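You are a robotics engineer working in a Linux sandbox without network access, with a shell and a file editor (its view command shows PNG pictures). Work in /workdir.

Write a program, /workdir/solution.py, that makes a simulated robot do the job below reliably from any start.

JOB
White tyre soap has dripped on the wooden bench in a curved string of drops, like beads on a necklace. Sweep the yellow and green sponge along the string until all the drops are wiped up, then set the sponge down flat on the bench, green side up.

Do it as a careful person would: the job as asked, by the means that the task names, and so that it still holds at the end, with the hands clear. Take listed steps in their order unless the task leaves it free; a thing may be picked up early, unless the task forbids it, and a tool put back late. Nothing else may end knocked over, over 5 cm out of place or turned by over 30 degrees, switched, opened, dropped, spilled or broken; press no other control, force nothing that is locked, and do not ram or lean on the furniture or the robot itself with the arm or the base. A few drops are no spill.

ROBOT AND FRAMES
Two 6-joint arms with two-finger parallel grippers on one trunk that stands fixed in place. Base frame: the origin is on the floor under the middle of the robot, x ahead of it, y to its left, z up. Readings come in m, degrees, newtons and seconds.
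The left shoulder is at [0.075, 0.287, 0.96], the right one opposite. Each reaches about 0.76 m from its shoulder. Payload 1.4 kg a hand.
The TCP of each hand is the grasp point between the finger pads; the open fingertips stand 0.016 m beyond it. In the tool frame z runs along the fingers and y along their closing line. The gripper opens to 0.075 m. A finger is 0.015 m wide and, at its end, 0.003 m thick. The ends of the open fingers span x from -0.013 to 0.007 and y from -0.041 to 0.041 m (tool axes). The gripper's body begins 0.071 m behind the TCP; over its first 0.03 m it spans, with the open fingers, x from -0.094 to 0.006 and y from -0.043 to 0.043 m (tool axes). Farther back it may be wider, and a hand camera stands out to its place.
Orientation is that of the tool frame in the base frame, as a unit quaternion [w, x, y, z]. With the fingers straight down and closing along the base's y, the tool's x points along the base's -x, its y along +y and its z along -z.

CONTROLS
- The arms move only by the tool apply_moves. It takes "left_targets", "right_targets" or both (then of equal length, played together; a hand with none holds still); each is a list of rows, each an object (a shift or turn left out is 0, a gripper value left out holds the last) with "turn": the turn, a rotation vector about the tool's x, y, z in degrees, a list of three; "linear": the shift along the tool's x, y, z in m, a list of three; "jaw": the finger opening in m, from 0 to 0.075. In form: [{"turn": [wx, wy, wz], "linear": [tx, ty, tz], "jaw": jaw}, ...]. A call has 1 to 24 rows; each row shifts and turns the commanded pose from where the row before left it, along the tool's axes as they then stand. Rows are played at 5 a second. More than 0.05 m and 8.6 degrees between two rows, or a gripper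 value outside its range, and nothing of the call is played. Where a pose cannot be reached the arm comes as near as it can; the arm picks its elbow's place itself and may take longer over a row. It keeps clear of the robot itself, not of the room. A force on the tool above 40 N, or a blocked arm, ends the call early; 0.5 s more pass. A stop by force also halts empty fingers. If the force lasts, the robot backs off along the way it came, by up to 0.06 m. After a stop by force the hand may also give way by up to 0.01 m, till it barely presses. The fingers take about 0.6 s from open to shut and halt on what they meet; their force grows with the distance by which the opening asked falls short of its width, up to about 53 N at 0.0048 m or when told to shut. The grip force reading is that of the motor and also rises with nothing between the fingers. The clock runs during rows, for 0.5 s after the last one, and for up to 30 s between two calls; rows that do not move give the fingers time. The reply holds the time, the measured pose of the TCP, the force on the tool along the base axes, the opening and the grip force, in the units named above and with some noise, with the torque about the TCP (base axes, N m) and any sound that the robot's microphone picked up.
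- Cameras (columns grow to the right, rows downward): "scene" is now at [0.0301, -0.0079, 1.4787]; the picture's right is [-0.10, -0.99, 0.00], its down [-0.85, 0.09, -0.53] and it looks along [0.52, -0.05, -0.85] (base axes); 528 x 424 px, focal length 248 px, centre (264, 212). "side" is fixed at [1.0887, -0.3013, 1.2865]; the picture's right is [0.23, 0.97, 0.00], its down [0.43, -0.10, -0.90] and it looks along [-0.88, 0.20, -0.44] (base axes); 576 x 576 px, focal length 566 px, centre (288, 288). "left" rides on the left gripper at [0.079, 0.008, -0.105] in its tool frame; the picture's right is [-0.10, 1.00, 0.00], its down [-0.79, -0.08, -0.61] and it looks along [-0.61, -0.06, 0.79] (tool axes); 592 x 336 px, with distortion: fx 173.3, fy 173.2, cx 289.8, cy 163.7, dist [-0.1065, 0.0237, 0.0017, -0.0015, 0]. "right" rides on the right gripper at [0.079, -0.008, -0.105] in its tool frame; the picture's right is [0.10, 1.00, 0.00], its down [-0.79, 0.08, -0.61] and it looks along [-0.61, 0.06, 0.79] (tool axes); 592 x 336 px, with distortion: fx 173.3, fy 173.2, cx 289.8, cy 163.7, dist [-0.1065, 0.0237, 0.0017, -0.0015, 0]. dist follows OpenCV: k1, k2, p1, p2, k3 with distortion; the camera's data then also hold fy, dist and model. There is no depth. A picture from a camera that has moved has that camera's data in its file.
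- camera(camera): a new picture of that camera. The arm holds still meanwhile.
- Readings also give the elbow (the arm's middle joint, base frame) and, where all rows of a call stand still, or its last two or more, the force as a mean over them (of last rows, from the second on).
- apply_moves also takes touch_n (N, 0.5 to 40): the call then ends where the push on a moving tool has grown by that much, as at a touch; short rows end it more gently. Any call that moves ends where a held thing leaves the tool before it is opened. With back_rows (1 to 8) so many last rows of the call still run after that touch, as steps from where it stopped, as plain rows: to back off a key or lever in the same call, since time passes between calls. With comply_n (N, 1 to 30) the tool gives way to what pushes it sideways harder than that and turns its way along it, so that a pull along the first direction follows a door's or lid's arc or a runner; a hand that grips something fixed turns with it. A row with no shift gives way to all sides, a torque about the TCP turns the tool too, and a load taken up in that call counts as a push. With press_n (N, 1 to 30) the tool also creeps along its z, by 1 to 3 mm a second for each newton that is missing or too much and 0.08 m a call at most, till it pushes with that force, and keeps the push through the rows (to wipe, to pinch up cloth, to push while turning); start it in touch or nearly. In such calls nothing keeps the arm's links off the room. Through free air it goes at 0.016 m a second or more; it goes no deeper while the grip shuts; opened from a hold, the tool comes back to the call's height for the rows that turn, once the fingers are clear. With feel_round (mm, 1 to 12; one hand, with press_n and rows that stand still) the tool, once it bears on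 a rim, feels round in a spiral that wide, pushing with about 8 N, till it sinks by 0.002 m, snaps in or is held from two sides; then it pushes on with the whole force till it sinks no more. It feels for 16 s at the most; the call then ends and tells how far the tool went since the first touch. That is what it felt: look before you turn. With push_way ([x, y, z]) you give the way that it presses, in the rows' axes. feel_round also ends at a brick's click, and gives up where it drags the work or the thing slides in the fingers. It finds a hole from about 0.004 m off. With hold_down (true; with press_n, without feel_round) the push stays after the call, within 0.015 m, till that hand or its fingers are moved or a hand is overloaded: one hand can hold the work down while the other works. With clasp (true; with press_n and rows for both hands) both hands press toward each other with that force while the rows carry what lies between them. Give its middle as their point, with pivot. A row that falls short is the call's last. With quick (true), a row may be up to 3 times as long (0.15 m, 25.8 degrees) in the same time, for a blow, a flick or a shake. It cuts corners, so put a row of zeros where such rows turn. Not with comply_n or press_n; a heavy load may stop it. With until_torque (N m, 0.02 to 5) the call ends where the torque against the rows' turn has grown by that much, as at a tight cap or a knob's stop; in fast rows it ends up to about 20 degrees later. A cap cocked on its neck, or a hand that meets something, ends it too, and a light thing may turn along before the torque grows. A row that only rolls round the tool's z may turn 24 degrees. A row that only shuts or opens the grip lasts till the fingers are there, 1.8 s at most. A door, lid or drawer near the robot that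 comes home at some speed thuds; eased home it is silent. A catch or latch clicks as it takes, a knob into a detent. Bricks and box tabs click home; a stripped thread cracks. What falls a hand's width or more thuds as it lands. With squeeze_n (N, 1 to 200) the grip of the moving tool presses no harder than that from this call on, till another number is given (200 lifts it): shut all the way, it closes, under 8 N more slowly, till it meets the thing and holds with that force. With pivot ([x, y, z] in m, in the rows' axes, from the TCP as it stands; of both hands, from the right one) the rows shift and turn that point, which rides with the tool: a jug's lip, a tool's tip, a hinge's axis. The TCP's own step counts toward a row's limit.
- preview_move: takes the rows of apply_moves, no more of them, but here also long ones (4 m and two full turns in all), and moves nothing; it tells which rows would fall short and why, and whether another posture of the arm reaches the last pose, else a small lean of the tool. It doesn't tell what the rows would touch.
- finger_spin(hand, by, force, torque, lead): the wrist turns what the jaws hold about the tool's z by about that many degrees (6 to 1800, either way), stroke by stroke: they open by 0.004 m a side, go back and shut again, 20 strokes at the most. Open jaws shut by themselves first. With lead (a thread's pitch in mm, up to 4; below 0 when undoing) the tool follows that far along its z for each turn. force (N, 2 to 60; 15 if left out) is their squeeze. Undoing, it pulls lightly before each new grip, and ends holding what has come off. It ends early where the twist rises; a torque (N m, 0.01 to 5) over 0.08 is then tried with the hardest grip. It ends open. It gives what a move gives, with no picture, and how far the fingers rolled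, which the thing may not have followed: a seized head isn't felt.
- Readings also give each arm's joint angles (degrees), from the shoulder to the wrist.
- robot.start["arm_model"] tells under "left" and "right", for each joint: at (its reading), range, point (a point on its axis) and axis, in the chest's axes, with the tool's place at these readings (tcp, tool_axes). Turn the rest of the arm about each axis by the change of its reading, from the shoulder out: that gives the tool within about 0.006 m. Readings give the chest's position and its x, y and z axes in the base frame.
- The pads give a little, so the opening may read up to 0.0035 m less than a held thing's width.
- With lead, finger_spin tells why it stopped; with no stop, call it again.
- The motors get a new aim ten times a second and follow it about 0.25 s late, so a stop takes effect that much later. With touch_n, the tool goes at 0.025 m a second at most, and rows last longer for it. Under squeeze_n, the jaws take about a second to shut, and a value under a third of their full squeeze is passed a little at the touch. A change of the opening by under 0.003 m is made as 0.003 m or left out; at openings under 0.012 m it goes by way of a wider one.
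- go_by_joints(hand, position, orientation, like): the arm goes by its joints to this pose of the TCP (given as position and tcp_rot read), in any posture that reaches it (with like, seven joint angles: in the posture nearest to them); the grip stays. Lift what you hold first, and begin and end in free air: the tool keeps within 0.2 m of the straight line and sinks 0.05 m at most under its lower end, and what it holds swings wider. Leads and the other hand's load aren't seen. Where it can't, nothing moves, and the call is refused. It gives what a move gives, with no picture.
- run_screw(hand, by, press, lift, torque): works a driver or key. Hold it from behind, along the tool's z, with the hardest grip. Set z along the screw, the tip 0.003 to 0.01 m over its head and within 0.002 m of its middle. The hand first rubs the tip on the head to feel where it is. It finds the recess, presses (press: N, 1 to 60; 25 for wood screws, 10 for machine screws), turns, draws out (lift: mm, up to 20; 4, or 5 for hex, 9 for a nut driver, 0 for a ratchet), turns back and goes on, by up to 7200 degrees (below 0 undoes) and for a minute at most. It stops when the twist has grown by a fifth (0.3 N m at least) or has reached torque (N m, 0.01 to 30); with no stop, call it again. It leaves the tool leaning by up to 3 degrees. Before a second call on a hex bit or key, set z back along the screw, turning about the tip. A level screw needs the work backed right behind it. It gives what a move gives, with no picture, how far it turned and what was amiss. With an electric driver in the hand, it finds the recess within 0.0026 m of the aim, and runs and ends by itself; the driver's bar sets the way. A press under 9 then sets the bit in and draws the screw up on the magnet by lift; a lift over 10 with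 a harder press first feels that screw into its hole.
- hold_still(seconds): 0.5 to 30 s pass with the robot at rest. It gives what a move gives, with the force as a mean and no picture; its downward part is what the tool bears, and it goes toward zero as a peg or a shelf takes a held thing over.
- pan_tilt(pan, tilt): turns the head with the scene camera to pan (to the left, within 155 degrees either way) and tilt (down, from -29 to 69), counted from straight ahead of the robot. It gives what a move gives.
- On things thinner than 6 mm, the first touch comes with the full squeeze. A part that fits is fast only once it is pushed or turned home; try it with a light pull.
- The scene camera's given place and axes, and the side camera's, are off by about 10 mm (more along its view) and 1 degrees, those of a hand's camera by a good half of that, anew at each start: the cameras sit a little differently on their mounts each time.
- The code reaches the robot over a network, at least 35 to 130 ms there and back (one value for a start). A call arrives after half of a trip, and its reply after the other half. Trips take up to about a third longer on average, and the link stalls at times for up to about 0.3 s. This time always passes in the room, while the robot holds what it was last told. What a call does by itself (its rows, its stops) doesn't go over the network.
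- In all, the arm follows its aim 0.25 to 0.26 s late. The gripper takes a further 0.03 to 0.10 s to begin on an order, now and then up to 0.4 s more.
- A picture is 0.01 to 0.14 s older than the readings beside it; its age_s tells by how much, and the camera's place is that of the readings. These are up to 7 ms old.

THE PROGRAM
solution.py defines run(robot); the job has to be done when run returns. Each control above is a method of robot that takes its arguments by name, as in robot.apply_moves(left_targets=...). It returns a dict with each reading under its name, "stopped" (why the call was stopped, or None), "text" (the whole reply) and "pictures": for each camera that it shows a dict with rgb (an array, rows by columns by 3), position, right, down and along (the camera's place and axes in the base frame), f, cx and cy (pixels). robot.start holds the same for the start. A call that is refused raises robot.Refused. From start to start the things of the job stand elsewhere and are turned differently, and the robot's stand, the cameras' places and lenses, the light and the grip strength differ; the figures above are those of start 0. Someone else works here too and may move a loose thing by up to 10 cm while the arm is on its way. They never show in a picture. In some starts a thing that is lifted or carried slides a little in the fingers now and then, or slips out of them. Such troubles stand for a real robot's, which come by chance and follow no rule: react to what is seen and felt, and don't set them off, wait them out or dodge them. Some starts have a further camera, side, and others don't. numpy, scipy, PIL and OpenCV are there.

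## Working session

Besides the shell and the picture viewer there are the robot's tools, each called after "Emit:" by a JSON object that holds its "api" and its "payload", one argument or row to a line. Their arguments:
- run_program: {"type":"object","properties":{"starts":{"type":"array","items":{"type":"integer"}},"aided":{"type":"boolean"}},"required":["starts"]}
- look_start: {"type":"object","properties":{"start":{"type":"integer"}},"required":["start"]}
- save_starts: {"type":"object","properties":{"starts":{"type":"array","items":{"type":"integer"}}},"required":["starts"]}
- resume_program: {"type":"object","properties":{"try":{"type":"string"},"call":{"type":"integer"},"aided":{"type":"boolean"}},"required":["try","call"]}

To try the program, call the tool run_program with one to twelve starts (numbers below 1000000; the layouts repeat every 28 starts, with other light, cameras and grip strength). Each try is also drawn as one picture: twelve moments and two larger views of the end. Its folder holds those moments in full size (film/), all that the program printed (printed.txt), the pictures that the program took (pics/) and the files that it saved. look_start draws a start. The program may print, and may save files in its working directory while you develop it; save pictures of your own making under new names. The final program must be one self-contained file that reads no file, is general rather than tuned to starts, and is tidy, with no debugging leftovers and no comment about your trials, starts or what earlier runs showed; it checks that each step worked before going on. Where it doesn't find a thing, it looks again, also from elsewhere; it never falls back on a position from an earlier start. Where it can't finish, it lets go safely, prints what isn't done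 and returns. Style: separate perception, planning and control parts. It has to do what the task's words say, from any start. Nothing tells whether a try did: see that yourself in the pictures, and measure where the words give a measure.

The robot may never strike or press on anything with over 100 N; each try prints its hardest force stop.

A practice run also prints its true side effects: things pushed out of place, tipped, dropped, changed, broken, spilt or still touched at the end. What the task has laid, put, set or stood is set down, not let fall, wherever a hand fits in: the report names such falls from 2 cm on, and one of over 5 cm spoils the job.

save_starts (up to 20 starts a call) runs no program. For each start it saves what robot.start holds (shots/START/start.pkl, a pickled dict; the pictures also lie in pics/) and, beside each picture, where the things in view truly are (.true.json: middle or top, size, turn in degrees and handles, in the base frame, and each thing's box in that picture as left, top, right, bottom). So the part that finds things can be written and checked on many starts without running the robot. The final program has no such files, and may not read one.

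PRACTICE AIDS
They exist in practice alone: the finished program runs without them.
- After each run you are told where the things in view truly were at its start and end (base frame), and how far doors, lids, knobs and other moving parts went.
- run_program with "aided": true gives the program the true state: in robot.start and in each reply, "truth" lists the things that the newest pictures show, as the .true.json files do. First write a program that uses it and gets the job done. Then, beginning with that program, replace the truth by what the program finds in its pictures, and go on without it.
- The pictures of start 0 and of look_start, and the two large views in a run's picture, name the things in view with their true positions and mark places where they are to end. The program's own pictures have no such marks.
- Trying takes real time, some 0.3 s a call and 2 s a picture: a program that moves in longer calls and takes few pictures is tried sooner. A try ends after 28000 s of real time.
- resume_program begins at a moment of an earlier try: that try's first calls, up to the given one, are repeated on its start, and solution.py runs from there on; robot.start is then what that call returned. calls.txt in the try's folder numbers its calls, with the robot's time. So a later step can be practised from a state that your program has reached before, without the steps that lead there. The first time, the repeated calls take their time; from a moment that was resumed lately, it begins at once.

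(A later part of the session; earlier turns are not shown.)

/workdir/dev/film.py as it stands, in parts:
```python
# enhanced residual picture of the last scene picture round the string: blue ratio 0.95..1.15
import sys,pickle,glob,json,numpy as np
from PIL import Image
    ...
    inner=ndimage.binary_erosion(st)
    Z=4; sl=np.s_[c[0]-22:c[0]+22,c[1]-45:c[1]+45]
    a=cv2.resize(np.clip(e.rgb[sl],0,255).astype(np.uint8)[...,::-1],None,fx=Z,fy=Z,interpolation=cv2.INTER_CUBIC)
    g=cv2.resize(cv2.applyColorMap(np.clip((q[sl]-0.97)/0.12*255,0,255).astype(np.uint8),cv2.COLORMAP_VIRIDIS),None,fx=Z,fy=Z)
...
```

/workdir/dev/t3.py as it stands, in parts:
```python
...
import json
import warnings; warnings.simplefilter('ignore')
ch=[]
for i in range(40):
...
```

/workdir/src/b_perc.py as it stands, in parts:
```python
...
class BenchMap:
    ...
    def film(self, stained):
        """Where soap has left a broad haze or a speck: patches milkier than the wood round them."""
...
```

Emit:
{"api": "run_program", "payload": {
  "starts": [2800,5601,8402,11203,14004,16805,19606,22407,25208,28009,30810,33611]
}}

```text
start 2800: the program ran to its end; ended at 93 s after 43 calls; force stops 0; side effects: none; picture: runs/014_start2800/film.png
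truly, at the start (base frame, m): sponge middle [0.476, -0.166, 0.816]; right bench drawer middle [0.488, -0.57, 0.685], slid to 0.0 (shut 0.0, open 0.33); red valve tool middle [0.66, 0.249, 0.806], turned -70.0 degrees
truly, at the end (base frame, m): sponge middle [0.499, 0.422, 0.816]; left bench drawer middle [0.488, 0.47, 0.685], slid to 0.0 (shut 0.0, open 0.33); right bench drawer middle [0.488, -0.57, 0.685], slid to 0.0 (shut 0.0, open 0.33); thirteenth length of the rear tyre bead middle [0.667, 0.504, 0.898], turned to -0.0 degrees (shut 0.0, open 85.0); twelfth length of the rear tyre bead middle [0.667, 0.595, 0.898], turned to -0.0 degrees (shut 0.0, open 85.0); fourteenth length of the rear tyre bead middle [0.702, 0.421, 0.898], turned to -0.0 degrees (shut 0.0, open 85.0)
truly, parts that move: right bench drawer slides from 0 (shut) to 330 (open) mm: 0 at the start, 0 to 0 on the way, 0 at the end; left bench drawer slides from 0 (shut) to 330 (open) mm: 0 at the start, 0 to 0 on the way, 0 at the end; thirteenth length of the rear tyre bead turns from 0 (shut) to 85 (open) degrees: -0 at the start, -0 to -0 on the way, -0 at the end; twelfth length of the rear tyre bead turns from 0 (shut) to 85 (open) degrees: -0 at the start, -0 to -0 on the way, -0 at the end; fourteenth length of the rear tyre bead turns from 0 (shut) to 85 (open) degrees: -0 at the start, -0 to -0 on the way, -0 at the end; fifteenth length of the rear tyre bead turns from 0 (shut) to 85 (open) degrees: -0 at the start, -0 to -0 on the way, -0 at the end; sixteenth length of the rear tyre bead turns from 0 (shut) to 85 (open) degrees: -0 at the start, -0 to -0 on the way, -0 at the end; eleventh length of the rear tyre bead turns from 0 (shut) to 85 (open) degrees: -0 at the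 start, -0 to -0 on the way, -0 at the end
Done: the drops are wiped up, and the sponge lies flat, green side up.

start 5601: the program ran to its end; ended at 95 s after 44 calls; force stops 0; side effects: none; picture: runs/014_start5601/film.png
truly, at the start (base frame, m): sponge middle [0.567, -0.088, 0.816]; new inner tube valve middle [0.674, -0.19, 0.836], turned -90.0 degrees
truly, at the end (base frame, m): sponge middle [0.542, 0.357, 0.816]; left bench drawer middle [0.538, 0.42, 0.685], slid to 0.0 (shut 0.0, open 0.33); right bench drawer middle [0.538, -0.62, 0.685], slid to 0.0 (shut 0.0, open 0.33); thirteenth length of the rear tyre bead middle [0.717, 0.454, 0.898], turned to -0.0 degrees (shut 0.0, open 85.0)
truly, parts that move: left bench drawer slides from 0 (shut) to 330 (open) mm: 0 at the start, 0 to 0 on the way, 0 at the end; right bench drawer slides from 0 (shut) to 330 (open) mm: 0 at the start, 0 to 0 on the way, 0 at the end; fifteenth length of the rear tyre bead turns from 0 (shut) to 85 (open) degrees: -0 at the start, -0 to -0 on the way, -0 at the end; fourteenth length of the rear tyre bead turns from 0 (shut) to 85 (open) degrees: -0 at the start, -0 to -0 on the way, -0 at the end; thirteenth length of the rear tyre bead turns from 0 (shut) to 85 (open) degrees: -0 at the start, -0 to -0 on the way, -0 at the end; sixteenth length of the rear tyre bead turns from 0 (shut) to 85 (open) degrees: -0 at the start, -0 to -0 on the way, -0 at the end; twelfth length of the rear tyre bead turns from 0 (shut) to 85 (open) degrees: -0 at the start, -0 to -0 on the way, -0 at the end; first length of the rear tyre bead turns from 0 (shut) to 85 (open) degrees: -0 at the start, -0 to -0 on the way, -0 at the end
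Done: the drops are wiped up, and the sponge lies flat, green side up.

start 8402: the program ran to its end; ended at 105 s after 45 calls; force stops 0; side effects: none; picture: runs/014_start8402/film.png
truly, at the start (base frame, m): sponge middle [0.499, -0.069, 0.816]; new inner tube valve middle [0.624, -0.24, 0.836], turned -90.0 degrees; red valve tool middle [0.66, 0.149, 0.806], turned -70.0 degrees; left bench drawer middle [0.488, 0.37, 0.685], slid to 0.0 (shut 0.0, open 0.33)
truly, at the end (base frame, m): sponge middle [0.489, -0.229, 0.816]; left bench drawer middle [0.488, 0.37, 0.685], slid to 0.0 (shut 0.0, open 0.33); thirteenth length of the rear tyre bead middle [0.667, 0.404, 0.898], turned to -0.0 degrees (shut 0.0, open 85.0); twelfth length of the rear tyre bead middle [0.667, 0.495, 0.898], turned to -0.0 degrees (shut 0.0, open 85.0); new inner tube valve middle [0.624, -0.24, 0.836], turned -90.0 degrees; right bench drawer middle [0.488, -0.67, 0.685], slid to 0.0 (shut 0.0, open 0.33)
truly, parts that move: left bench drawer slides from 0 (shut) to 330 (open) mm: 0 at the start, 0 to 0 on the way, 0 at the end; thirteenth length of the rear tyre bead turns from 0 (shut) to 85 (open) degrees: -0 at the start, -0 to -0 on the way, -0 at the end; twelfth length of the rear tyre bead turns from 0 (shut) to 85 (open) degrees: -0 at the start, -0 to -0 on the way, -0 at the end; right bench drawer slides from 0 (shut) to 330 (open) mm: 0 at the start, 0 to 0 on the way, 0 at the end; fifteenth length of the rear tyre bead turns from 0 (shut) to 85 (open) degrees: -0 at the start, -0 to -0 on the way, -0 at the end; fourteenth length of the rear tyre bead turns from 0 (shut) to 85 (open) degrees: -0 at the start, -0 to -0 on the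 way, -0 at the end; sixteenth length of the rear tyre bead turns from 0 (shut) to 85 (open) degrees: -0 at the start, -0 to -0 on the way, -0 at the end
Done: the drops are wiped up, and the sponge lies flat, green side up.

start 11203: the program ran to its end; ended at 111 s after 46 calls; force stops 0; side effects: none; picture: runs/014_start11203/film.png
truly, at the start (base frame, m): sponge middle [0.436, -0.143, 0.816]; new inner tube valve middle [0.674, -0.24, 0.836], turned -90.0 degrees
truly, at the end (base frame, m): sponge middle [0.546, 0.303, 0.816]; left bench drawer middle [0.538, 0.37, 0.685], slid to 0.0 (shut 0.0, open 0.33); thirteenth length of the rear tyre bead middle [0.717, 0.404, 0.898], turned to -0.0 degrees (shut 0.0, open 85.0); twelfth length of the rear tyre bead middle [0.717, 0.495, 0.898], turned to -0.0 degrees (shut 0.0, open 85.0)
truly, parts that move: left bench drawer slides from 0 (shut) to 330 (open) mm: 0 at the start, 0 to 0 on the way, 0 at the end; thirteenth length of the rear tyre bead turns from 0 (shut) to 85 (open) degrees: -0 at the start, -0 to -0 on the way, -0 at the end; twelfth length of the rear tyre bead turns from 0 (shut) to 85 (open) degrees: -0 at the start, -0 to -0 on the way, -0 at the end; fourteenth length of the rear tyre bead turns from 0 (shut) to 85 (open) degrees: -0 at the start, -0 to -0 on the way, -0 at the end; fifteenth length of the rear tyre bead turns from 0 (shut) to 85 (open) degrees: -0 at the start, -0 to -0 on the way, -0 at the end; sixteenth length of the rear tyre bead turns from 0 (shut) to 85 (open) degrees: -0 at the start, -0 to -0 on the way, -0 at the end; eleventh length of the rear tyre bead turns from 0 (shut) to 85 (open) degrees: -0 at the start, -0 to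 -0 on the way, -0 at the end
Done: the drops are wiped up, and the sponge lies flat, green side up.

start 14004: the program ran to its end; ended at 94 s after 45 calls; force stops 0; side effects: none; picture: runs/014_start14004/film.png
truly, at the start (base frame, m): sponge middle [0.554, -0.028, 0.816]; new inner tube valve middle [0.674, -0.14, 0.836], turned -90.0 degrees
truly, at the end (base frame, m): sponge middle [0.557, 0.413, 0.816]; left bench drawer middle [0.538, 0.47, 0.685], slid to 0.0 (shut 0.0, open 0.33); right bench drawer middle [0.538, -0.57, 0.685], slid to 0.0 (shut 0.0, open 0.33)
truly, parts that move: left bench drawer slides from 0 (shut) to 330 (open) mm: 0 at the start, 0 to 0 on the way, 0 at the end; right bench drawer slides from 0 (shut) to 330 (open) mm: 0 at the start, 0 to 0 on the way, 0 at the end; fifteenth length of the rear tyre bead turns from 0 (shut) to 85 (open) degrees: -0 at the start, -0 to -0 on the way, -0 at the end; fourteenth length of the rear tyre bead turns from 0 (shut) to 85 (open) degrees: -0 at the start, -0 to -0 on the way, -0 at the end; thirteenth length of the rear tyre bead turns from 0 (shut) to 85 (open) degrees: -0 at the start, -0 to -0 on the way, -0 at the end; sixteenth length of the rear tyre bead turns from 0 (shut) to 85 (open) degrees: -0 at the start, -0 to -0 on the way, -0 at the end; twelfth length of the rear tyre bead turns from 0 (shut) to 85 (open) degrees: -0 at the start, -0 to -0 on the way, -0 at the end; eleventh length of the rear tyre bead turns from 0 (shut) to 85 (open) degrees: -0 at the start, -0 to -0 on the way, -0 at the end
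Done: the drops are wiped up, and the sponge lies flat, green side up.

start 16805: the program ran to its end; ended at 116 s after 50 calls; force stops 0; side effects: none; picture: runs/014_start16805/film.png
truly, at the start (base frame, m): sponge middle [0.432, -0.281, 0.816]; new inner tube valve middle [0.674, -0.24, 0.836], turned -90.0 degrees
truly, at the end (base frame, m): sponge middle [0.549, -0.203, 0.816]; left bench drawer middle [0.538, 0.37, 0.685], slid to 0.0 (shut 0.0, open 0.33)
truly, parts that move: left bench drawer slides from 0 (shut) to 330 (open) mm: 0 at the start, 0 to 0 on the way, 0 at the end; right bench drawer slides from 0 (shut) to 330 (open) mm: 0 at the start, 0 to 0 on the way, 0 at the end; fourteenth length of the rear tyre bead turns from 0 (shut) to 85 (open) degrees: -0 at the start, -0 to -0 on the way, -0 at the end; fifteenth length of the rear tyre bead turns from 0 (shut) to 85 (open) degrees: -0 at the start, -0 to -0 on the way, -0 at the end; thirteenth length of the rear tyre bead turns from 0 (shut) to 85 (open) degrees: -0 at the start, -0 to -0 on the way, -0 at the end; sixteenth length of the rear tyre bead turns from 0 (shut) to 85 (open) degrees: -0 at the start, -0 to -0 on the way, -0 at the end; twelfth length of the rear tyre bead turns from 0 (shut) to 85 (open) degrees: -0 at the start, -0 to -0 on the way, -0 at the end
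Done: the drops are wiped up, and the sponge lies flat, green side up.

start 19606: the program ran to its end; ended at 118 s after 67 calls; force stops 0; side effects: none; picture: runs/014_start19606/film.png
truly, at the start (base frame, m): sponge middle [0.482, -0.139, 0.816]; right bench drawer middle [0.488, -0.57, 0.685], slid to 0.0 (shut 0.0, open 0.33); red valve tool middle [0.66, 0.249, 0.806], turned -70.0 degrees; new inner tube valve middle [0.624, -0.14, 0.836], turned -90.0 degrees
truly, at the end (base frame, m): sponge middle [0.484, 0.401, 0.816]; left bench drawer middle [0.488, 0.47, 0.685], slid to 0.0 (shut 0.0, open 0.33); right bench drawer middle [0.488, -0.57, 0.685], slid to 0.0 (shut 0.0, open 0.33); thirteenth length of the rear tyre bead middle [0.667, 0.504, 0.898], turned to -0.0 degrees (shut 0.0, open 85.0); twelfth length of the rear tyre bead middle [0.667, 0.595, 0.898], turned to -0.0 degrees (shut 0.0, open 85.0); fourteenth length of the rear tyre bead middle [0.702, 0.421, 0.898], turned to -0.0 degrees (shut 0.0, open 85.0)
truly, parts that move: right bench drawer slides from 0 (shut) to 330 (open) mm: 0 at the start, 0 to 0 on the way, 0 at the end; left bench drawer slides from 0 (shut) to 330 (open) mm: 0 at the start, 0 to 0 on the way, 0 at the end; thirteenth length of the rear tyre bead turns from 0 (shut) to 85 (open) degrees: -0 at the start, -0 to -0 on the way, -0 at the end; twelfth length of the rear tyre bead turns from 0 (shut) to 85 (open) degrees: -0 at the start, -0 to -0 on the way, -0 at the end; fourteenth length of the rear tyre bead turns from 0 (shut) to 85 (open) degrees: -0 at the start, -0 to -0 on the way, -0 at the end; fifteenth length of the rear tyre bead turns from 0 (shut) to 85 (open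) degrees: -0 at the start, -0 to -0 on the way, -0 at the end; sixteenth length of the rear tyre bead turns from 0 (shut) to 85 (open) degrees: -0 at the start, -0 to -0 on the way, -0 at the end; first length of the rear tyre bead turns from 0 (shut) to 85 (open) degrees: -0 at the start, -0 to -0 on the way, -0 at the end
Done: the drops are wiped up, and the sponge lies flat, green side up.

start 22407: the program ran to its end; ended at 98 s after 45 calls; force stops 0; side effects: none; picture: runs/014_start22407/film.png
truly, at the start (base frame, m): sponge middle [0.562, -0.078, 0.816]; new inner tube valve middle [0.674, -0.19, 0.836], turned -90.0 degrees
truly, at the end (base frame, m): sponge middle [0.535, 0.337, 0.816]; left bench drawer middle [0.538, 0.42, 0.685], slid to 0.0 (shut 0.0, open 0.33); right bench drawer middle [0.538, -0.62, 0.685], slid to 0.0 (shut 0.0, open 0.33); thirteenth length of the rear tyre bead middle [0.717, 0.454, 0.898], turned to -0.0 degrees (shut 0.0, open 85.0)
truly, parts that move: left bench drawer slides from 0 (shut) to 330 (open) mm: 0 at the start, 0 to 0 on the way, 0 at the end; thirteenth length of the rear tyre bead turns from 0 (shut) to 85 (open) degrees: -0 at the start, -0 to -0 on the way, -0 at the end; right bench drawer slides from 0 (shut) to 330 (open) mm: 0 at the start, 0 to 0 on the way, 0 at the end; fourteenth length of the rear tyre bead turns from 0 (shut) to 85 (open) degrees: -0 at the start, -0 to -0 on the way, -0 at the end; fifteenth length of the rear tyre bead turns from 0 (shut) to 85 (open) degrees: -0 at the start, -0 to -0 on the way, -0 at the end; sixteenth length of the rear tyre bead turns from 0 (shut) to 85 (open) degrees: -0 at the start, -0 to -0 on the way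, -0 at the end; twelfth length of the rear tyre bead turns from 0 (shut) to 85 (open) degrees: -0 at the start, -0 to -0 on the way, -0 at the end; eleventh length of the rear tyre bead turns from 0 (shut) to 85 (open) degrees: -0 at the start, -0 to -0 on the way, -0 at the end
Done: the drops are wiped up, and the sponge lies flat, green side up.

start 25208: the program ran to its end; ended at 139 s after 71 calls; force stops 0; side effects: none; picture: runs/014_start25208/film.png
truly, at the start (base frame, m): sponge middle [0.575, -0.013, 0.816]; red valve tool middle [0.71, 0.199, 0.806], turned -70.0 degrees; left bench drawer middle [0.538, 0.42, 0.685], slid to 0.0 (shut 0.0, open 0.33); right bench drawer middle [0.538, -0.62, 0.685], slid to 0.0 (shut 0.0, open 0.33)
truly, at the end (base frame, m): sponge middle [0.53, 0.354, 0.816]; left bench drawer middle [0.538, 0.42, 0.685], slid to 0.0 (shut 0.0, open 0.33); right bench drawer middle [0.538, -0.62, 0.685], slid to 0.0 (shut 0.0, open 0.33); thirteenth length of the rear tyre bead middle [0.717, 0.454, 0.898], turned to -0.0 degrees (shut 0.0, open 85.0)
truly, parts that move: left bench drawer slides from 0 (shut) to 330 (open) mm: 0 at the start, 0 to 0 on the way, 0 at the end; right bench drawer slides from 0 (shut) to 330 (open) mm: 0 at the start, 0 to 0 on the way, 0 at the end; thirteenth length of the rear tyre bead turns from 0 (shut) to 85 (open) degrees: -0 at the start, -0 to -0 on the way, -0 at the end; fifteenth length of the rear tyre bead turns from 0 (shut) to 85 (open) degrees: -0 at the start, -0 to -0 on the way, -0 at the end; fourteenth length of the rear tyre bead turns from 0 (shut) to 85 (open) degrees: -0 at the start, -0 to -0 on the way, -0 at the end; sixteenth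 length of the rear tyre bead turns from 0 (shut) to 85 (open) degrees: -0 at the start, -0 to -0 on the way, -0 at the end; twelfth length of the rear tyre bead turns from 0 (shut) to 85 (open) degrees: -0 at the start, -0 to -0 on the way, -0 at the end; eleventh length of the rear tyre bead turns from 0 (shut) to 85 (open) degrees: -0 at the start, -0 to -0 on the way, -0 at the end
Done: the drops are wiped up, and the sponge lies flat, green side up.

start 28009: the program ran to its end; ended at 102 s after 43 calls; force stops 0; side effects: none; picture: runs/014_start28009/film.png
truly, at the start (base frame, m): sponge middle [0.535, -0.128, 0.816]; new inner tube valve middle [0.674, -0.24, 0.836], turned -90.0 degrees
truly, at the end (base frame, m): sponge middle [0.545, 0.305, 0.816]; left bench drawer middle [0.538, 0.37, 0.685], slid to 0.0 (shut 0.0, open 0.33)
truly, parts that move: left bench drawer slides from 0 (shut) to 330 (open) mm: 0 at the start, 0 to 0 on the way, 0 at the end; fourteenth length of the rear tyre bead turns from 0 (shut) to 85 (open) degrees: -0 at the start, -0 to -0 on the way, -0 at the end; fifteenth length of the rear tyre bead turns from 0 (shut) to 85 (open) degrees: -0 at the start, -0 to -0 on the way, -0 at the end; thirteenth length of the rear tyre bead turns from 0 (shut) to 85 (open) degrees: -0 at the start, -0 to -0 on the way, -0 at the end; sixteenth length of the rear tyre bead turns from 0 (shut) to 85 (open) degrees: -0 at the start, -0 to -0 on the way, -0 at the end; twelfth length of the rear tyre bead turns from 0 (shut) to 85 (open) degrees: -0 at the start, -0 to -0 on the way, -0 at the end; eleventh length of the rear tyre bead turns from 0 (shut) to 85 (open) degrees: -0 at the start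, -0 to -0 on the way, -0 at the end; tenth length of the rear tyre bead turns from 0 (shut) to 85 (open) degrees: -0 at the start, -0 to -0 on the way, -0 at the end
Done: the drops are wiped up, and the sponge lies flat, green side up.

start 30810: the program ran to its end; ended at 130 s after 68 calls; force stops 0; side effects: none; picture: runs/014_start30810/film.png
truly, at the start (base frame, m): sponge middle [0.583, -0.236, 0.816]; right bench drawer middle [0.538, -0.62, 0.685], slid to 0.0 (shut 0.0, open 0.33); red valve tool middle [0.71, 0.199, 0.806], turned -70.0 degrees
truly, at the end (base frame, m): sponge middle [0.545, 0.354, 0.816]; left bench drawer middle [0.538, 0.42, 0.685], slid to 0.0 (shut 0.0, open 0.33); right bench drawer middle [0.538, -0.62, 0.685], slid to 0.0 (shut 0.0, open 0.33); thirteenth length of the rear tyre bead middle [0.717, 0.454, 0.898], turned to -0.0 degrees (shut 0.0, open 85.0)
truly, parts that move: right bench drawer slides from 0 (shut) to 330 (open) mm: 0 at the start, 0 to 0 on the way, 0 at the end; left bench drawer slides from 0 (shut) to 330 (open) mm: 0 at the start, 0 to 0 on the way, 0 at the end; thirteenth length of the rear tyre bead turns from 0 (shut) to 85 (open) degrees: -0 at the start, -0 to -0 on the way, -0 at the end; fourteenth length of the rear tyre bead turns from 0 (shut) to 85 (open) degrees: -0 at the start, -0 to -0 on the way, -0 at the end; fifteenth length of the rear tyre bead turns from 0 (shut) to 85 (open) degrees: -0 at the start, -0 to -0 on the way, -0 at the end; sixteenth length of the rear tyre bead turns from 0 (shut) to 85 (open) degrees: -0 at the start, -0 to -0 on the way, -0 at the end; twelfth length of the rear tyre bead turns from 0 (shut) to 85 (open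) degrees: -0 at the start, -0 to -0 on the way, -0 at the end; first length of the rear tyre bead turns from 0 (shut) to 85 (open) degrees: -0 at the start, -0 to -0 on the way, -0 at the end
Done: the drops are wiped up, and the sponge lies flat, green side up.

start 33611: the program ran to its end; ended at 108 s after 46 calls; force stops 0; side effects: none; picture: runs/014_start33611/film.png
truly, at the start (base frame, m): sponge middle [0.411, -0.076, 0.816]; new inner tube valve middle [0.524, -0.24, 0.836], turned -90.0 degrees; red valve tool middle [0.56, 0.149, 0.806], turned -70.0 degrees; new inner tube middle [0.644, -0.24, 0.819]; soap brush middle [0.66, -0.27, 0.808], turned -90.0 degrees; fourteenth length of the rear tyre bead middle [0.602, 0.321, 0.898], turned to -0.0 degrees (shut 0.0, open 85.0)
truly, at the end (base frame, m): sponge middle [0.388, 0.305, 0.816]; thirteenth length of the rear tyre bead middle [0.567, 0.405, 0.898], turned to -0.0 degrees (shut 0.0, open 85.0); twelfth length of the rear tyre bead middle [0.567, 0.495, 0.898], turned to -0.0 degrees (shut 0.0, open 85.0); left bench drawer middle [0.388, 0.37, 0.685], slid to 0.0 (shut 0.0, open 0.33); fourteenth length of the rear tyre bead middle [0.602, 0.321, 0.898], turned to -0.0 degrees (shut 0.0, open 85.0); new inner tube valve middle [0.524, -0.24, 0.836], turned -90.0 degrees; eleventh length of the rear tyre bead middle [0.602, 0.579, 0.898], turned to -0.0 degrees (shut 0.0, open 85.0); right bench drawer middle [0.388, -0.67, 0.685], slid to 0.0 (shut 0.0, open 0.33); red valve tool middle [0.56, 0.149, 0.806], turned -70.0 degrees; fifteenth length of the rear tyre bead middle [0.666, 0.257, 0.898], turned to -0.0 degrees (shut 0.0, open 85.0)
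truly, parts that move: fourteenth length of the rear tyre bead turns from 0 (shut) to 85 (open) degrees: -0 at the start, -0 to -0 on the way, -0 at the end; thirteenth length of the rear tyre bead turns from 0 (shut) to 85 (open) degrees: -0 at the start, -0 to -0 on the way, -0 at the end; twelfth length of the rear tyre bead turns from 0 (shut) to 85 (open) degrees: -0 at the start, -0 to -0 on the way, -0 at the end; left bench drawer slides from 0 (shut) to 330 (open) mm: 0 at the start, 0 to 0 on the way, 0 at the end; eleventh length of the rear tyre bead turns from 0 (shut) to 85 (open) degrees: -0 at the start, -0 to -0 on the way, -0 at the end; fifteenth length of the rear tyre bead turns from 0 (shut) to 85 (open) degrees: -0 at the start, -0 to -0 on the way, -0 at the end; tenth length of the rear tyre bead turns from 0 (shut) to 85 (open) degrees: -0 at the start, -0 to -0 on the way, -0 at the end; right bench drawer slides from 0 (shut) to 330 (open) mm: 0 at the start, 0 to 0 on the way, 0 at the end
Done: the drops are wiped up, and the sponge lies flat, green side up.
```

```bash
cd /workdir && python3 - <<'EOF'
s=open('dev/film.py').read()
s=s.replace("Z=4; sl=np.s_[c[0]-22:c[0]+22,c[1]-45:c[1]+45]","Z=3; sl=np.s_[c[0]-25:c[0]+25,c[1]-45:c[1]+45]; wide=np.s_[c[0]-25:c[0]+25,c[1]-108:c[1]+108]")
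s=s.replace("np.clip(e.rgb[sl],0,255)","np.clip(e.rgb[wide],0,255)").replace("import sys,","import warnings; warnings.simplefilter('ignore')\nimport sys,")
open('dev/film.py','w').write(s)
EOF
python3 dev/film.py runs/014_start*
```

```text
runs/014_start11203 blue 1.008 b/r mean 0.999 max 1.019 soap 0
runs/014_start14004 blue 1.006 b/r mean 0.998 max 1.02 soap 0
runs/014_start16805 blue 1.006 b/r mean 0.998 max 1.02 soap 0
runs/014_start19606 blue 1.006 b/r mean 0.999 max 1.02 soap 0
runs/014_start22407 blue 1.006 b/r mean 0.997 max 1.026 soap 0
runs/014_start25208 blue 1.004 b/r mean 0.998 max 1.03 soap 0
runs/014_start2800 blue 1.009 b/r mean 1.0 max 1.023 soap 0
runs/014_start28009 blue 1.006 b/r mean 0.998 max 1.024 soap 0
runs/014_start30810 blue 1.007 b/r mean 0.998 max 1.027 soap 0
runs/014_start33611 blue 1.005 b/r mean 0.998 max 1.027 soap 0
runs/014_start5601 blue 1.007 b/r mean 1.001 max 1.028 soap 0
runs/014_start8402 blue 1.007 b/r mean 0.998 max 1.019 soap 0
```

View /workdir/dev/m.png

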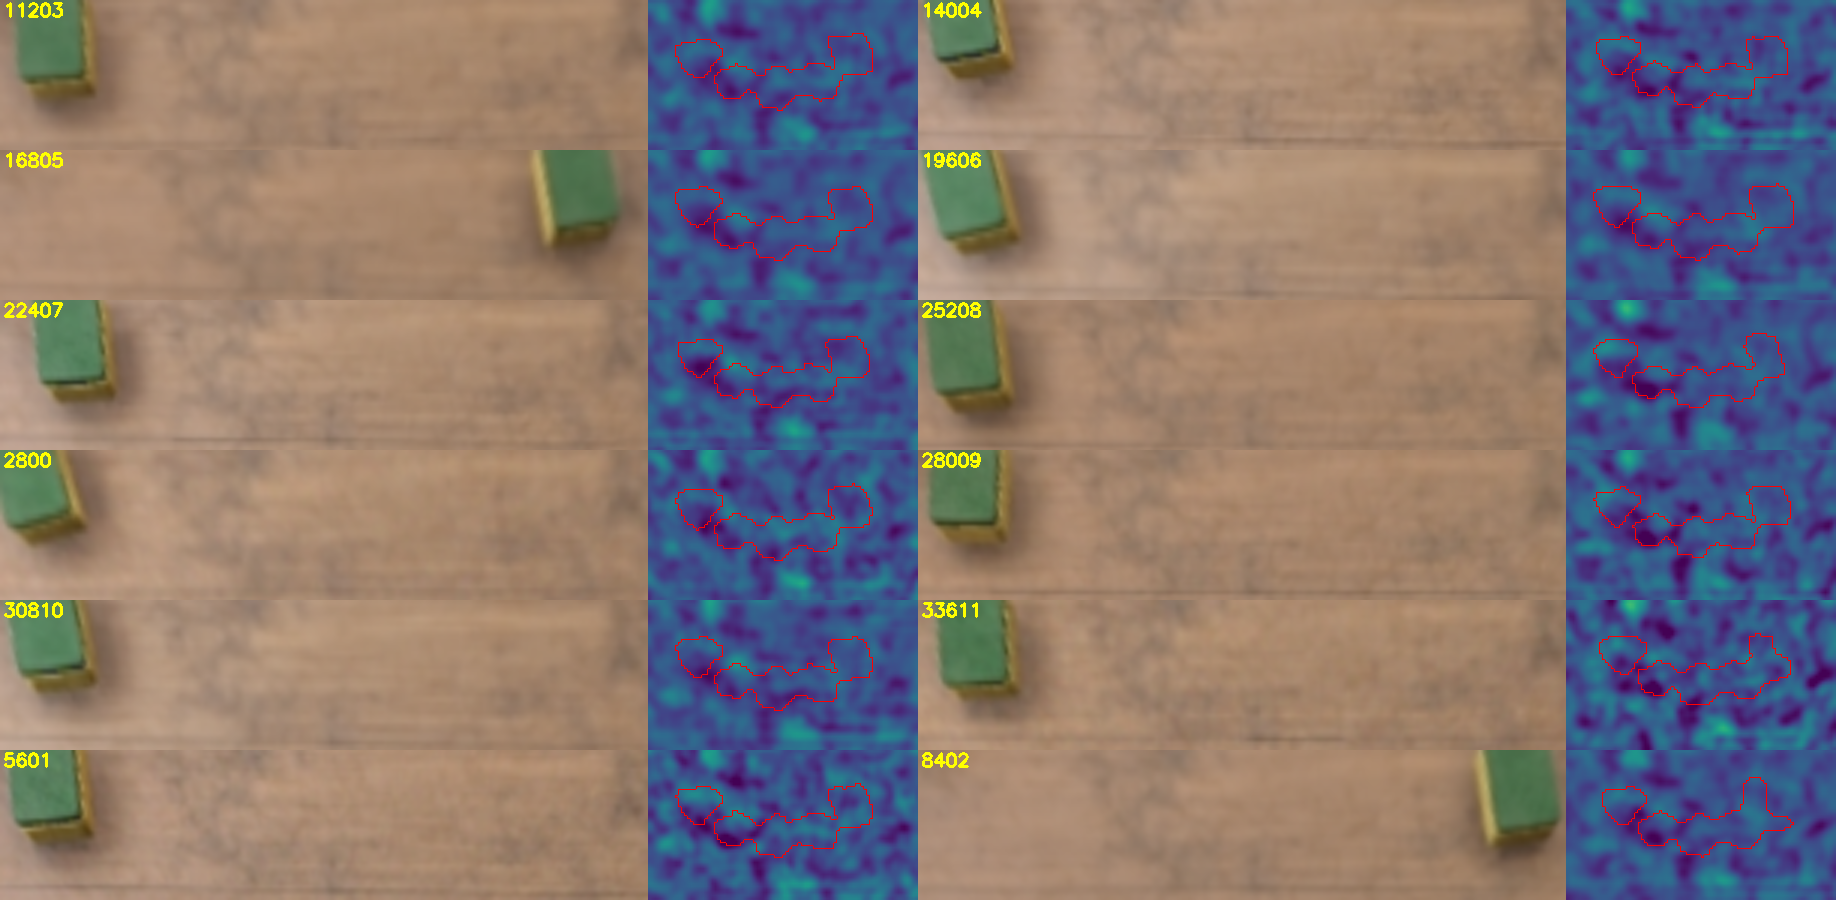

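Emit:
{"api": "run_program", "payload": {
  "starts": [36412,39213,42014,44815,47616,50417,53218,56019]
}}

```text
start 36412: the program ran to its end; ended at 102 s after 46 calls; force stops 0; side effects: none; picture: runs/015_start36412/film.png
truly, at the start (base frame, m): sponge middle [0.368, -0.016, 0.816]; new inner tube valve middle [0.624, -0.19, 0.836], turned -90.0 degrees; red valve tool middle [0.66, 0.199, 0.806], turned -70.0 degrees; left bench drawer middle [0.488, 0.42, 0.685], slid to 0.0 (shut 0.0, open 0.33); fourteenth length of the rear tyre bead middle [0.702, 0.371, 0.898], turned to -0.0 degrees (shut 0.0, open 85.0); thirteenth length of the rear tyre bead middle [0.667, 0.454, 0.898], turned to -0.0 degrees (shut 0.0, open 85.0)
truly, at the end (base frame, m): sponge middle [0.49, 0.347, 0.816]; left bench drawer middle [0.488, 0.42, 0.685], slid to 0.0 (shut 0.0, open 0.33); thirteenth length of the rear tyre bead middle [0.667, 0.454, 0.898], turned to -0.0 degrees (shut 0.0, open 85.0); twelfth length of the rear tyre bead middle [0.667, 0.545, 0.898], turned to -0.0 degrees (shut 0.0, open 85.0); right bench drawer middle [0.488, -0.62, 0.685], slid to 0.0 (shut 0.0, open 0.33); fourteenth length of the rear tyre bead middle [0.702, 0.371, 0.898], turned to -0.0 degrees (shut 0.0, open 85.0)
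truly, parts that move: left bench drawer slides from 0 (shut) to 330 (open) mm: 0 at the start, 0 to 0 on the way, 0 at the end; fourteenth length of the rear tyre bead turns from 0 (shut) to 85 (open) degrees: -0 at the start, -0 to -0 on the way, -0 at the end; thirteenth length of the rear tyre bead turns from 0 (shut) to 85 (open) degrees: -0 at the start, -0 to -0 on the way, -0 at the end; twelfth length of the rear tyre bead turns from 0 (shut) to 85 (open) degrees: -0 at the start, -0 to -0 on the way, -0 at the end; right bench drawer slides from 0 (shut) to 330 (open) mm: 0 at the start, 0 to 0 on the way, 0 at the end; fifteenth length of the rear tyre bead turns from 0 (shut) to 85 (open) degrees: -0 at the start, -0 to -0 on the way, -0 at the end; sixteenth length of the rear tyre bead turns from 0 (shut) to 85 (open) degrees: -0 at the start, -0 to -0 on the way, -0 at the end; eleventh length of the rear tyre bead turns from 0 (shut) to 85 (open) degrees: -0 at the start, -0 to -0 on the way, -0 at the end
Done: the drops are wiped up, and the sponge lies flat, green side up.

start 39213: the program ran to its end; ended at 122 s after 65 calls; force stops 0; side effects: none; picture: runs/015_start39213/film.png
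truly, at the start (base frame, m): sponge middle [0.504, -0.143, 0.816]; right bench drawer middle [0.488, -0.57, 0.685], slid to 0.0 (shut 0.0, open 0.33); red valve tool middle [0.66, 0.249, 0.806], turned -70.0 degrees; new inner tube valve middle [0.624, -0.14, 0.836], turned -90.0 degrees
truly, at the end (base frame, m): sponge middle [0.487, 0.407, 0.816]; left bench drawer middle [0.488, 0.47, 0.685], slid to 0.0 (shut 0.0, open 0.33); right bench drawer middle [0.488, -0.57, 0.685], slid to 0.0 (shut 0.0, open 0.33); thirteenth length of the rear tyre bead middle [0.667, 0.504, 0.898], turned to -0.0 degrees (shut 0.0, open 85.0); twelfth length of the rear tyre bead middle [0.667, 0.595, 0.898], turned to -0.0 degrees (shut 0.0, open 85.0); fourteenth length of the rear tyre bead middle [0.702, 0.421, 0.898], turned to -0.0 degrees (shut 0.0, open 85.0)
truly, parts that move: right bench drawer slides from 0 (shut) to 330 (open) mm: 0 at the start, 0 to 0 on the way, 0 at the end; left bench drawer slides from 0 (shut) to 330 (open) mm: 0 at the start, 0 to 0 on the way, 0 at the end; thirteenth length of the rear tyre bead turns from 0 (shut) to 85 (open) degrees: -0 at the start, -0 to -0 on the way, -0 at the end; twelfth length of the rear tyre bead turns from 0 (shut) to 85 (open) degrees: -0 at the start, -0 to -0 on the way, -0 at the end; fourteenth length of the rear tyre bead turns from 0 (shut) to 85 (open) degrees: -0 at the start, -0 to -0 on the way, -0 at the end; fifteenth length of the rear tyre bead turns from 0 (shut) to 85 (open) degrees: -0 at the start, -0 to -0 on the way, -0 at the end; sixteenth length of the rear tyre bead turns from 0 (shut) to 85 (open) degrees: -0 at the start, -0 to -0 on the way, -0 at the end; eleventh length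 of the rear tyre bead turns from 0 (shut) to 85 (open) degrees: -0 at the start, -0 to -0 on the way, -0 at the end
Done: the drops are wiped up, and the sponge lies flat, green side up.

start 42014: the program ran to its end; ended at 108 s after 45 calls; force stops 0; side effects: none; picture: runs/015_start42014/film.png
truly, at the start (base frame, m): sponge middle [0.523, -0.092, 0.816]; new inner tube valve middle [0.674, -0.24, 0.836], turned -90.0 degrees; red valve tool middle [0.71, 0.149, 0.806], turned -70.0 degrees; left bench drawer middle [0.538, 0.37, 0.685], slid to 0.0 (shut 0.0, open 0.33)
truly, at the end (base frame, m): sponge middle [0.538, 0.28, 0.816]; left bench drawer middle [0.538, 0.37, 0.685], slid to 0.0 (shut 0.0, open 0.33); thirteenth length of the rear tyre bead middle [0.717, 0.404, 0.898], turned to -0.0 degrees (shut 0.0, open 85.0); twelfth length of the rear tyre bead middle [0.717, 0.495, 0.898], turned to -0.0 degrees (shut 0.0, open 85.0)
truly, parts that move: left bench drawer slides from 0 (shut) to 330 (open) mm: 0 at the start, 0 to 0 on the way, 0 at the end; thirteenth length of the rear tyre bead turns from 0 (shut) to 85 (open) degrees: -0 at the start, -0 to -0 on the way, -0 at the end; fifteenth length of the rear tyre bead turns from 0 (shut) to 85 (open) degrees: -0 at the start, -0 to -0 on the way, -0 at the end; fourteenth length of the rear tyre bead turns from 0 (shut) to 85 (open) degrees: -0 at the start, -0 to -0 on the way, -0 at the end; sixteenth length of the rear tyre bead turns from 0 (shut) to 85 (open) degrees: -0 at the start, -0 to -0 on the way, -0 at the end; twelfth length of the rear tyre bead turns from 0 (shut) to 85 (open) degrees: -0 at the start, -0 to -0 on the way, -0 at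 the end; eleventh length of the rear tyre bead turns from 0 (shut) to 85 (open) degrees: -0 at the start, -0 to -0 on the way, -0 at the end
Done: the drops are wiped up, and the sponge lies flat, green side up.

start 44815: the program ran to its end; ended at 102 s after 45 calls; force stops 0; side effects: none; picture: runs/015_start44815/film.png
truly, at the start (base frame, m): sponge middle [0.483, -0.042, 0.816]
truly, at the end (base frame, m): sponge middle [0.591, 0.365, 0.816]; left bench drawer middle [0.588, 0.42, 0.685], slid to 0.0 (shut 0.0, open 0.33)
truly, parts that move: left bench drawer slides from 0 (shut) to 330 (open) mm: 0 at the start, 0 to 0 on the way, 0 at the end; fourteenth length of the rear tyre bead turns from 0 (shut) to 85 (open) degrees: -0 at the start, -0 to -0 on the way, -0 at the end; fifteenth length of the rear tyre bead turns from 0 (shut) to 85 (open) degrees: -0 at the start, -0 to -0 on the way, -0 at the end; thirteenth length of the rear tyre bead turns from 0 (shut) to 85 (open) degrees: -0 at the start, -0 to -0 on the way, -0 at the end; sixteenth length of the rear tyre bead turns from 0 (shut) to 85 (open) degrees: -0 at the start, -0 to -0 on the way, -0 at the end; twelfth length of the rear tyre bead turns from 0 (shut) to 85 (open) degrees: -0 at the start, -0 to -0 on the way, -0 at the end; eleventh length of the rear tyre bead turns from 0 (shut) to 85 (open) degrees: -0 at the start, -0 to -0 on the way, -0 at the end; tenth length of the rear tyre bead turns from 0 (shut) to 85 (open) degrees: -0 at the start, -0 to -0 on the way, -0 at the end
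Done: the drops are wiped up, and the sponge lies flat, green side up.

start 47616: the program ran to its end; ended at 133 s after 69 calls; force stops 0; side effects: none; picture: runs/015_start47616/film.png
truly, at the start (base frame, m): sponge middle [0.5, -0.207, 0.816]; right bench drawer middle [0.538, -0.62, 0.685], slid to 0.0 (shut 0.0, open 0.33); red valve tool middle [0.71, 0.199, 0.806], turned -70.0 degrees
truly, at the end (base frame, m): sponge middle [0.532, 0.346, 0.816]; left bench drawer middle [0.538, 0.42, 0.685], slid to 0.0 (shut 0.0, open 0.33); right bench drawer middle [0.538, -0.62, 0.685], slid to 0.0 (shut 0.0, open 0.33); thirteenth length of the rear tyre bead middle [0.717, 0.454, 0.898], turned to -0.0 degrees (shut 0.0, open 85.0)
truly, parts that move: right bench drawer slides from 0 (shut) to 330 (open) mm: 0 at the start, 0 to 0 on the way, 0 at the end; left bench drawer slides from 0 (shut) to 330 (open) mm: 0 at the start, 0 to 0 on the way, 0 at the end; thirteenth length of the rear tyre bead turns from 0 (shut) to 85 (open) degrees: -0 at the start, -0 to -0 on the way, -0 at the end; fourteenth length of the rear tyre bead turns from 0 (shut) to 85 (open) degrees: -0 at the start, -0 to -0 on the way, -0 at the end; fifteenth length of the rear tyre bead turns from 0 (shut) to 85 (open) degrees: -0 at the start, -0 to -0 on the way, -0 at the end; sixteenth length of the rear tyre bead turns from 0 (shut) to 85 (open) degrees: -0 at the start, -0 to -0 on the way, -0 at the end; twelfth length of the rear tyre bead turns from 0 (shut) to 85 (open) degrees: -0 at the start, -0 to -0 on the way, -0 at the end; eleventh length of the rear tyre bead turns from 0 (shut) to 85 (open) degrees: -0 at the start, -0 to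 -0 on the way, -0 at the end
Done: the drops are wiped up, and the sponge lies flat, green side up.

start 50417: the program ran to its end; ended at 91 s after 44 calls; force stops 0; side effects: none; picture: runs/015_start50417/film.png
truly, at the start (base frame, m): sponge middle [0.444, -0.084, 0.816]; new inner tube valve middle [0.574, -0.19, 0.836], turned -90.0 degrees; red valve tool middle [0.61, 0.199, 0.806], turned -70.0 degrees; new inner tube middle [0.694, -0.19, 0.819]; left bench drawer middle [0.438, 0.42, 0.685], slid to 0.0 (shut 0.0, open 0.33); fourteenth length of the rear tyre bead middle [0.652, 0.371, 0.898], turned to -0.0 degrees (shut 0.0, open 85.0); soap brush middle [0.71, -0.22, 0.808], turned -90.0 degrees; thirteenth length of the rear tyre bead middle [0.617, 0.455, 0.898], turned to -0.0 degrees (shut 0.0, open 85.0)
truly, at the end (base frame, m): sponge middle [0.437, 0.356, 0.816]; left bench drawer middle [0.438, 0.42, 0.685], slid to 0.0 (shut 0.0, open 0.33); thirteenth length of the rear tyre bead middle [0.617, 0.455, 0.898], turned to -0.0 degrees (shut 0.0, open 85.0); twelfth length of the rear tyre bead middle [0.617, 0.545, 0.898], turned to -0.0 degrees (shut 0.0, open 85.0); fourteenth length of the rear tyre bead middle [0.652, 0.371, 0.898], turned to -0.0 degrees (shut 0.0, open 85.0); right bench drawer middle [0.438, -0.62, 0.685], slid to 0.0 (shut 0.0, open 0.33); new inner tube valve middle [0.574, -0.19, 0.836], turned -90.0 degrees; eleventh length of the rear tyre bead middle [0.652, 0.629, 0.898], turned to -0.0 degrees (shut 0.0, open 85.0); red valve tool middle [0.61, 0.199, 0.806], turned -70.0 degrees
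truly, parts that move: left bench drawer slides from 0 (shut) to 330 (open) mm: 0 at the start, 0 to 0 on the way, 0 at the end; fourteenth length of the rear tyre bead turns from 0 (shut) to 85 (open) degrees: -0 at the start, -0 to -0 on the way, -0 at the end; thirteenth length of the rear tyre bead turns from 0 (shut) to 85 (open) degrees: -0 at the start, -0 to -0 on the way, -0 at the end; twelfth length of the rear tyre bead turns from 0 (shut) to 85 (open) degrees: -0 at the start, -0 to -0 on the way, -0 at the end; eleventh length of the rear tyre bead turns from 0 (shut) to 85 (open) degrees: -0 at the start, -0 to -0 on the way, -0 at the end; right bench drawer slides from 0 (shut) to 330 (open) mm: 0 at the start, 0 to 0 on the way, 0 at the end; fifteenth length of the rear tyre bead turns from 0 (shut) to 85 (open) degrees: -0 at the start, -0 to -0 on the way, -0 at the end; sixteenth length of the rear tyre bead turns from 0 (shut) to 85 (open) degrees: -0 at the start, -0 to -0 on the way, -0 at the end
Done: the drops are wiped up, and the sponge lies flat, green side up.

start 53218: the program ran to its end; ended at 130 s after 67 calls; force stops 0; side effects: none; picture: runs/015_start53218/film.png
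truly, at the start (base frame, m): sponge middle [0.504, -0.169, 0.816]
truly, at the end (base frame, m): sponge middle [0.596, 0.354, 0.816]; left bench drawer middle [0.588, 0.42, 0.685], slid to 0.0 (shut 0.0, open 0.33)
truly, parts that move: left bench drawer slides from 0 (shut) to 330 (open) mm: 0 at the start, 0 to 0 on the way, 0 at the end; fourteenth length of the rear tyre bead turns from 0 (shut) to 85 (open) degrees: -0 at the start, -0 to -0 on the way, -0 at the end; fifteenth length of the rear tyre bead turns from 0 (shut) to 85 (open) degrees: -0 at the start, -0 to -0 on the way, -0 at the end; thirteenth length of the rear tyre bead turns from 0 (shut) to 85 (open) degrees: -0 at the start, -0 to -0 on the way, -0 at the end; sixteenth length of the rear tyre bead turns from 0 (shut) to 85 (open) degrees: -0 at the start, -0 to -0 on the way, -0 at the end; twelfth length of the rear tyre bead turns from 0 (shut) to 85 (open) degrees: -0 at the start, -0 to -0 on the way, -0 at the end; eleventh length of the rear tyre bead turns from 0 (shut) to 85 (open) degrees: -0 at the start, -0 to -0 on the way, -0 at the end; tenth length of the rear tyre bead turns from 0 (shut) to 85 (open) degrees: -0 at the start, -0 to -0 on the way, -0 at the end
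Done: the drops are wiped up, and the sponge lies flat, green side up.

start 56019: the program ran to its end; ended at 111 s after 44 calls; force stops 0; side effects: none; picture: runs/015_start56019/film.png
truly, at the start (base frame, m): sponge middle [0.475, -0.112, 0.816]
truly, at the end (base frame, m): sponge middle [0.533, -0.195, 0.816]; left bench drawer middle [0.538, 0.37, 0.685], slid to 0.0 (shut 0.0, open 0.33); thirteenth length of the rear tyre bead middle [0.717, 0.404, 0.898], turned to -0.0 degrees (shut 0.0, open 85.0)
truly, parts that move: left bench drawer slides from 0 (shut) to 330 (open) mm: 0 at the start, 0 to 0 on the way, 0 at the end; thirteenth length of the rear tyre bead turns from 0 (shut) to 85 (open) degrees: -0 at the start, -0 to -0 on the way, -0 at the end; fourteenth length of the rear tyre bead turns from 0 (shut) to 85 (open) degrees: -0 at the start, -0 to -0 on the way, -0 at the end; fifteenth length of the rear tyre bead turns from 0 (shut) to 85 (open) degrees: -0 at the start, -0 to -0 on the way, -0 at the end; sixteenth length of the rear tyre bead turns from 0 (shut) to 85 (open) degrees: -0 at the start, -0 to -0 on the way, -0 at the end; twelfth length of the rear tyre bead turns from 0 (shut) to 85 (open) degrees: -0 at the start, -0 to -0 on the way, -0 at the end
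Done: the drops are wiped up, and the sponge lies flat, green side up.
```

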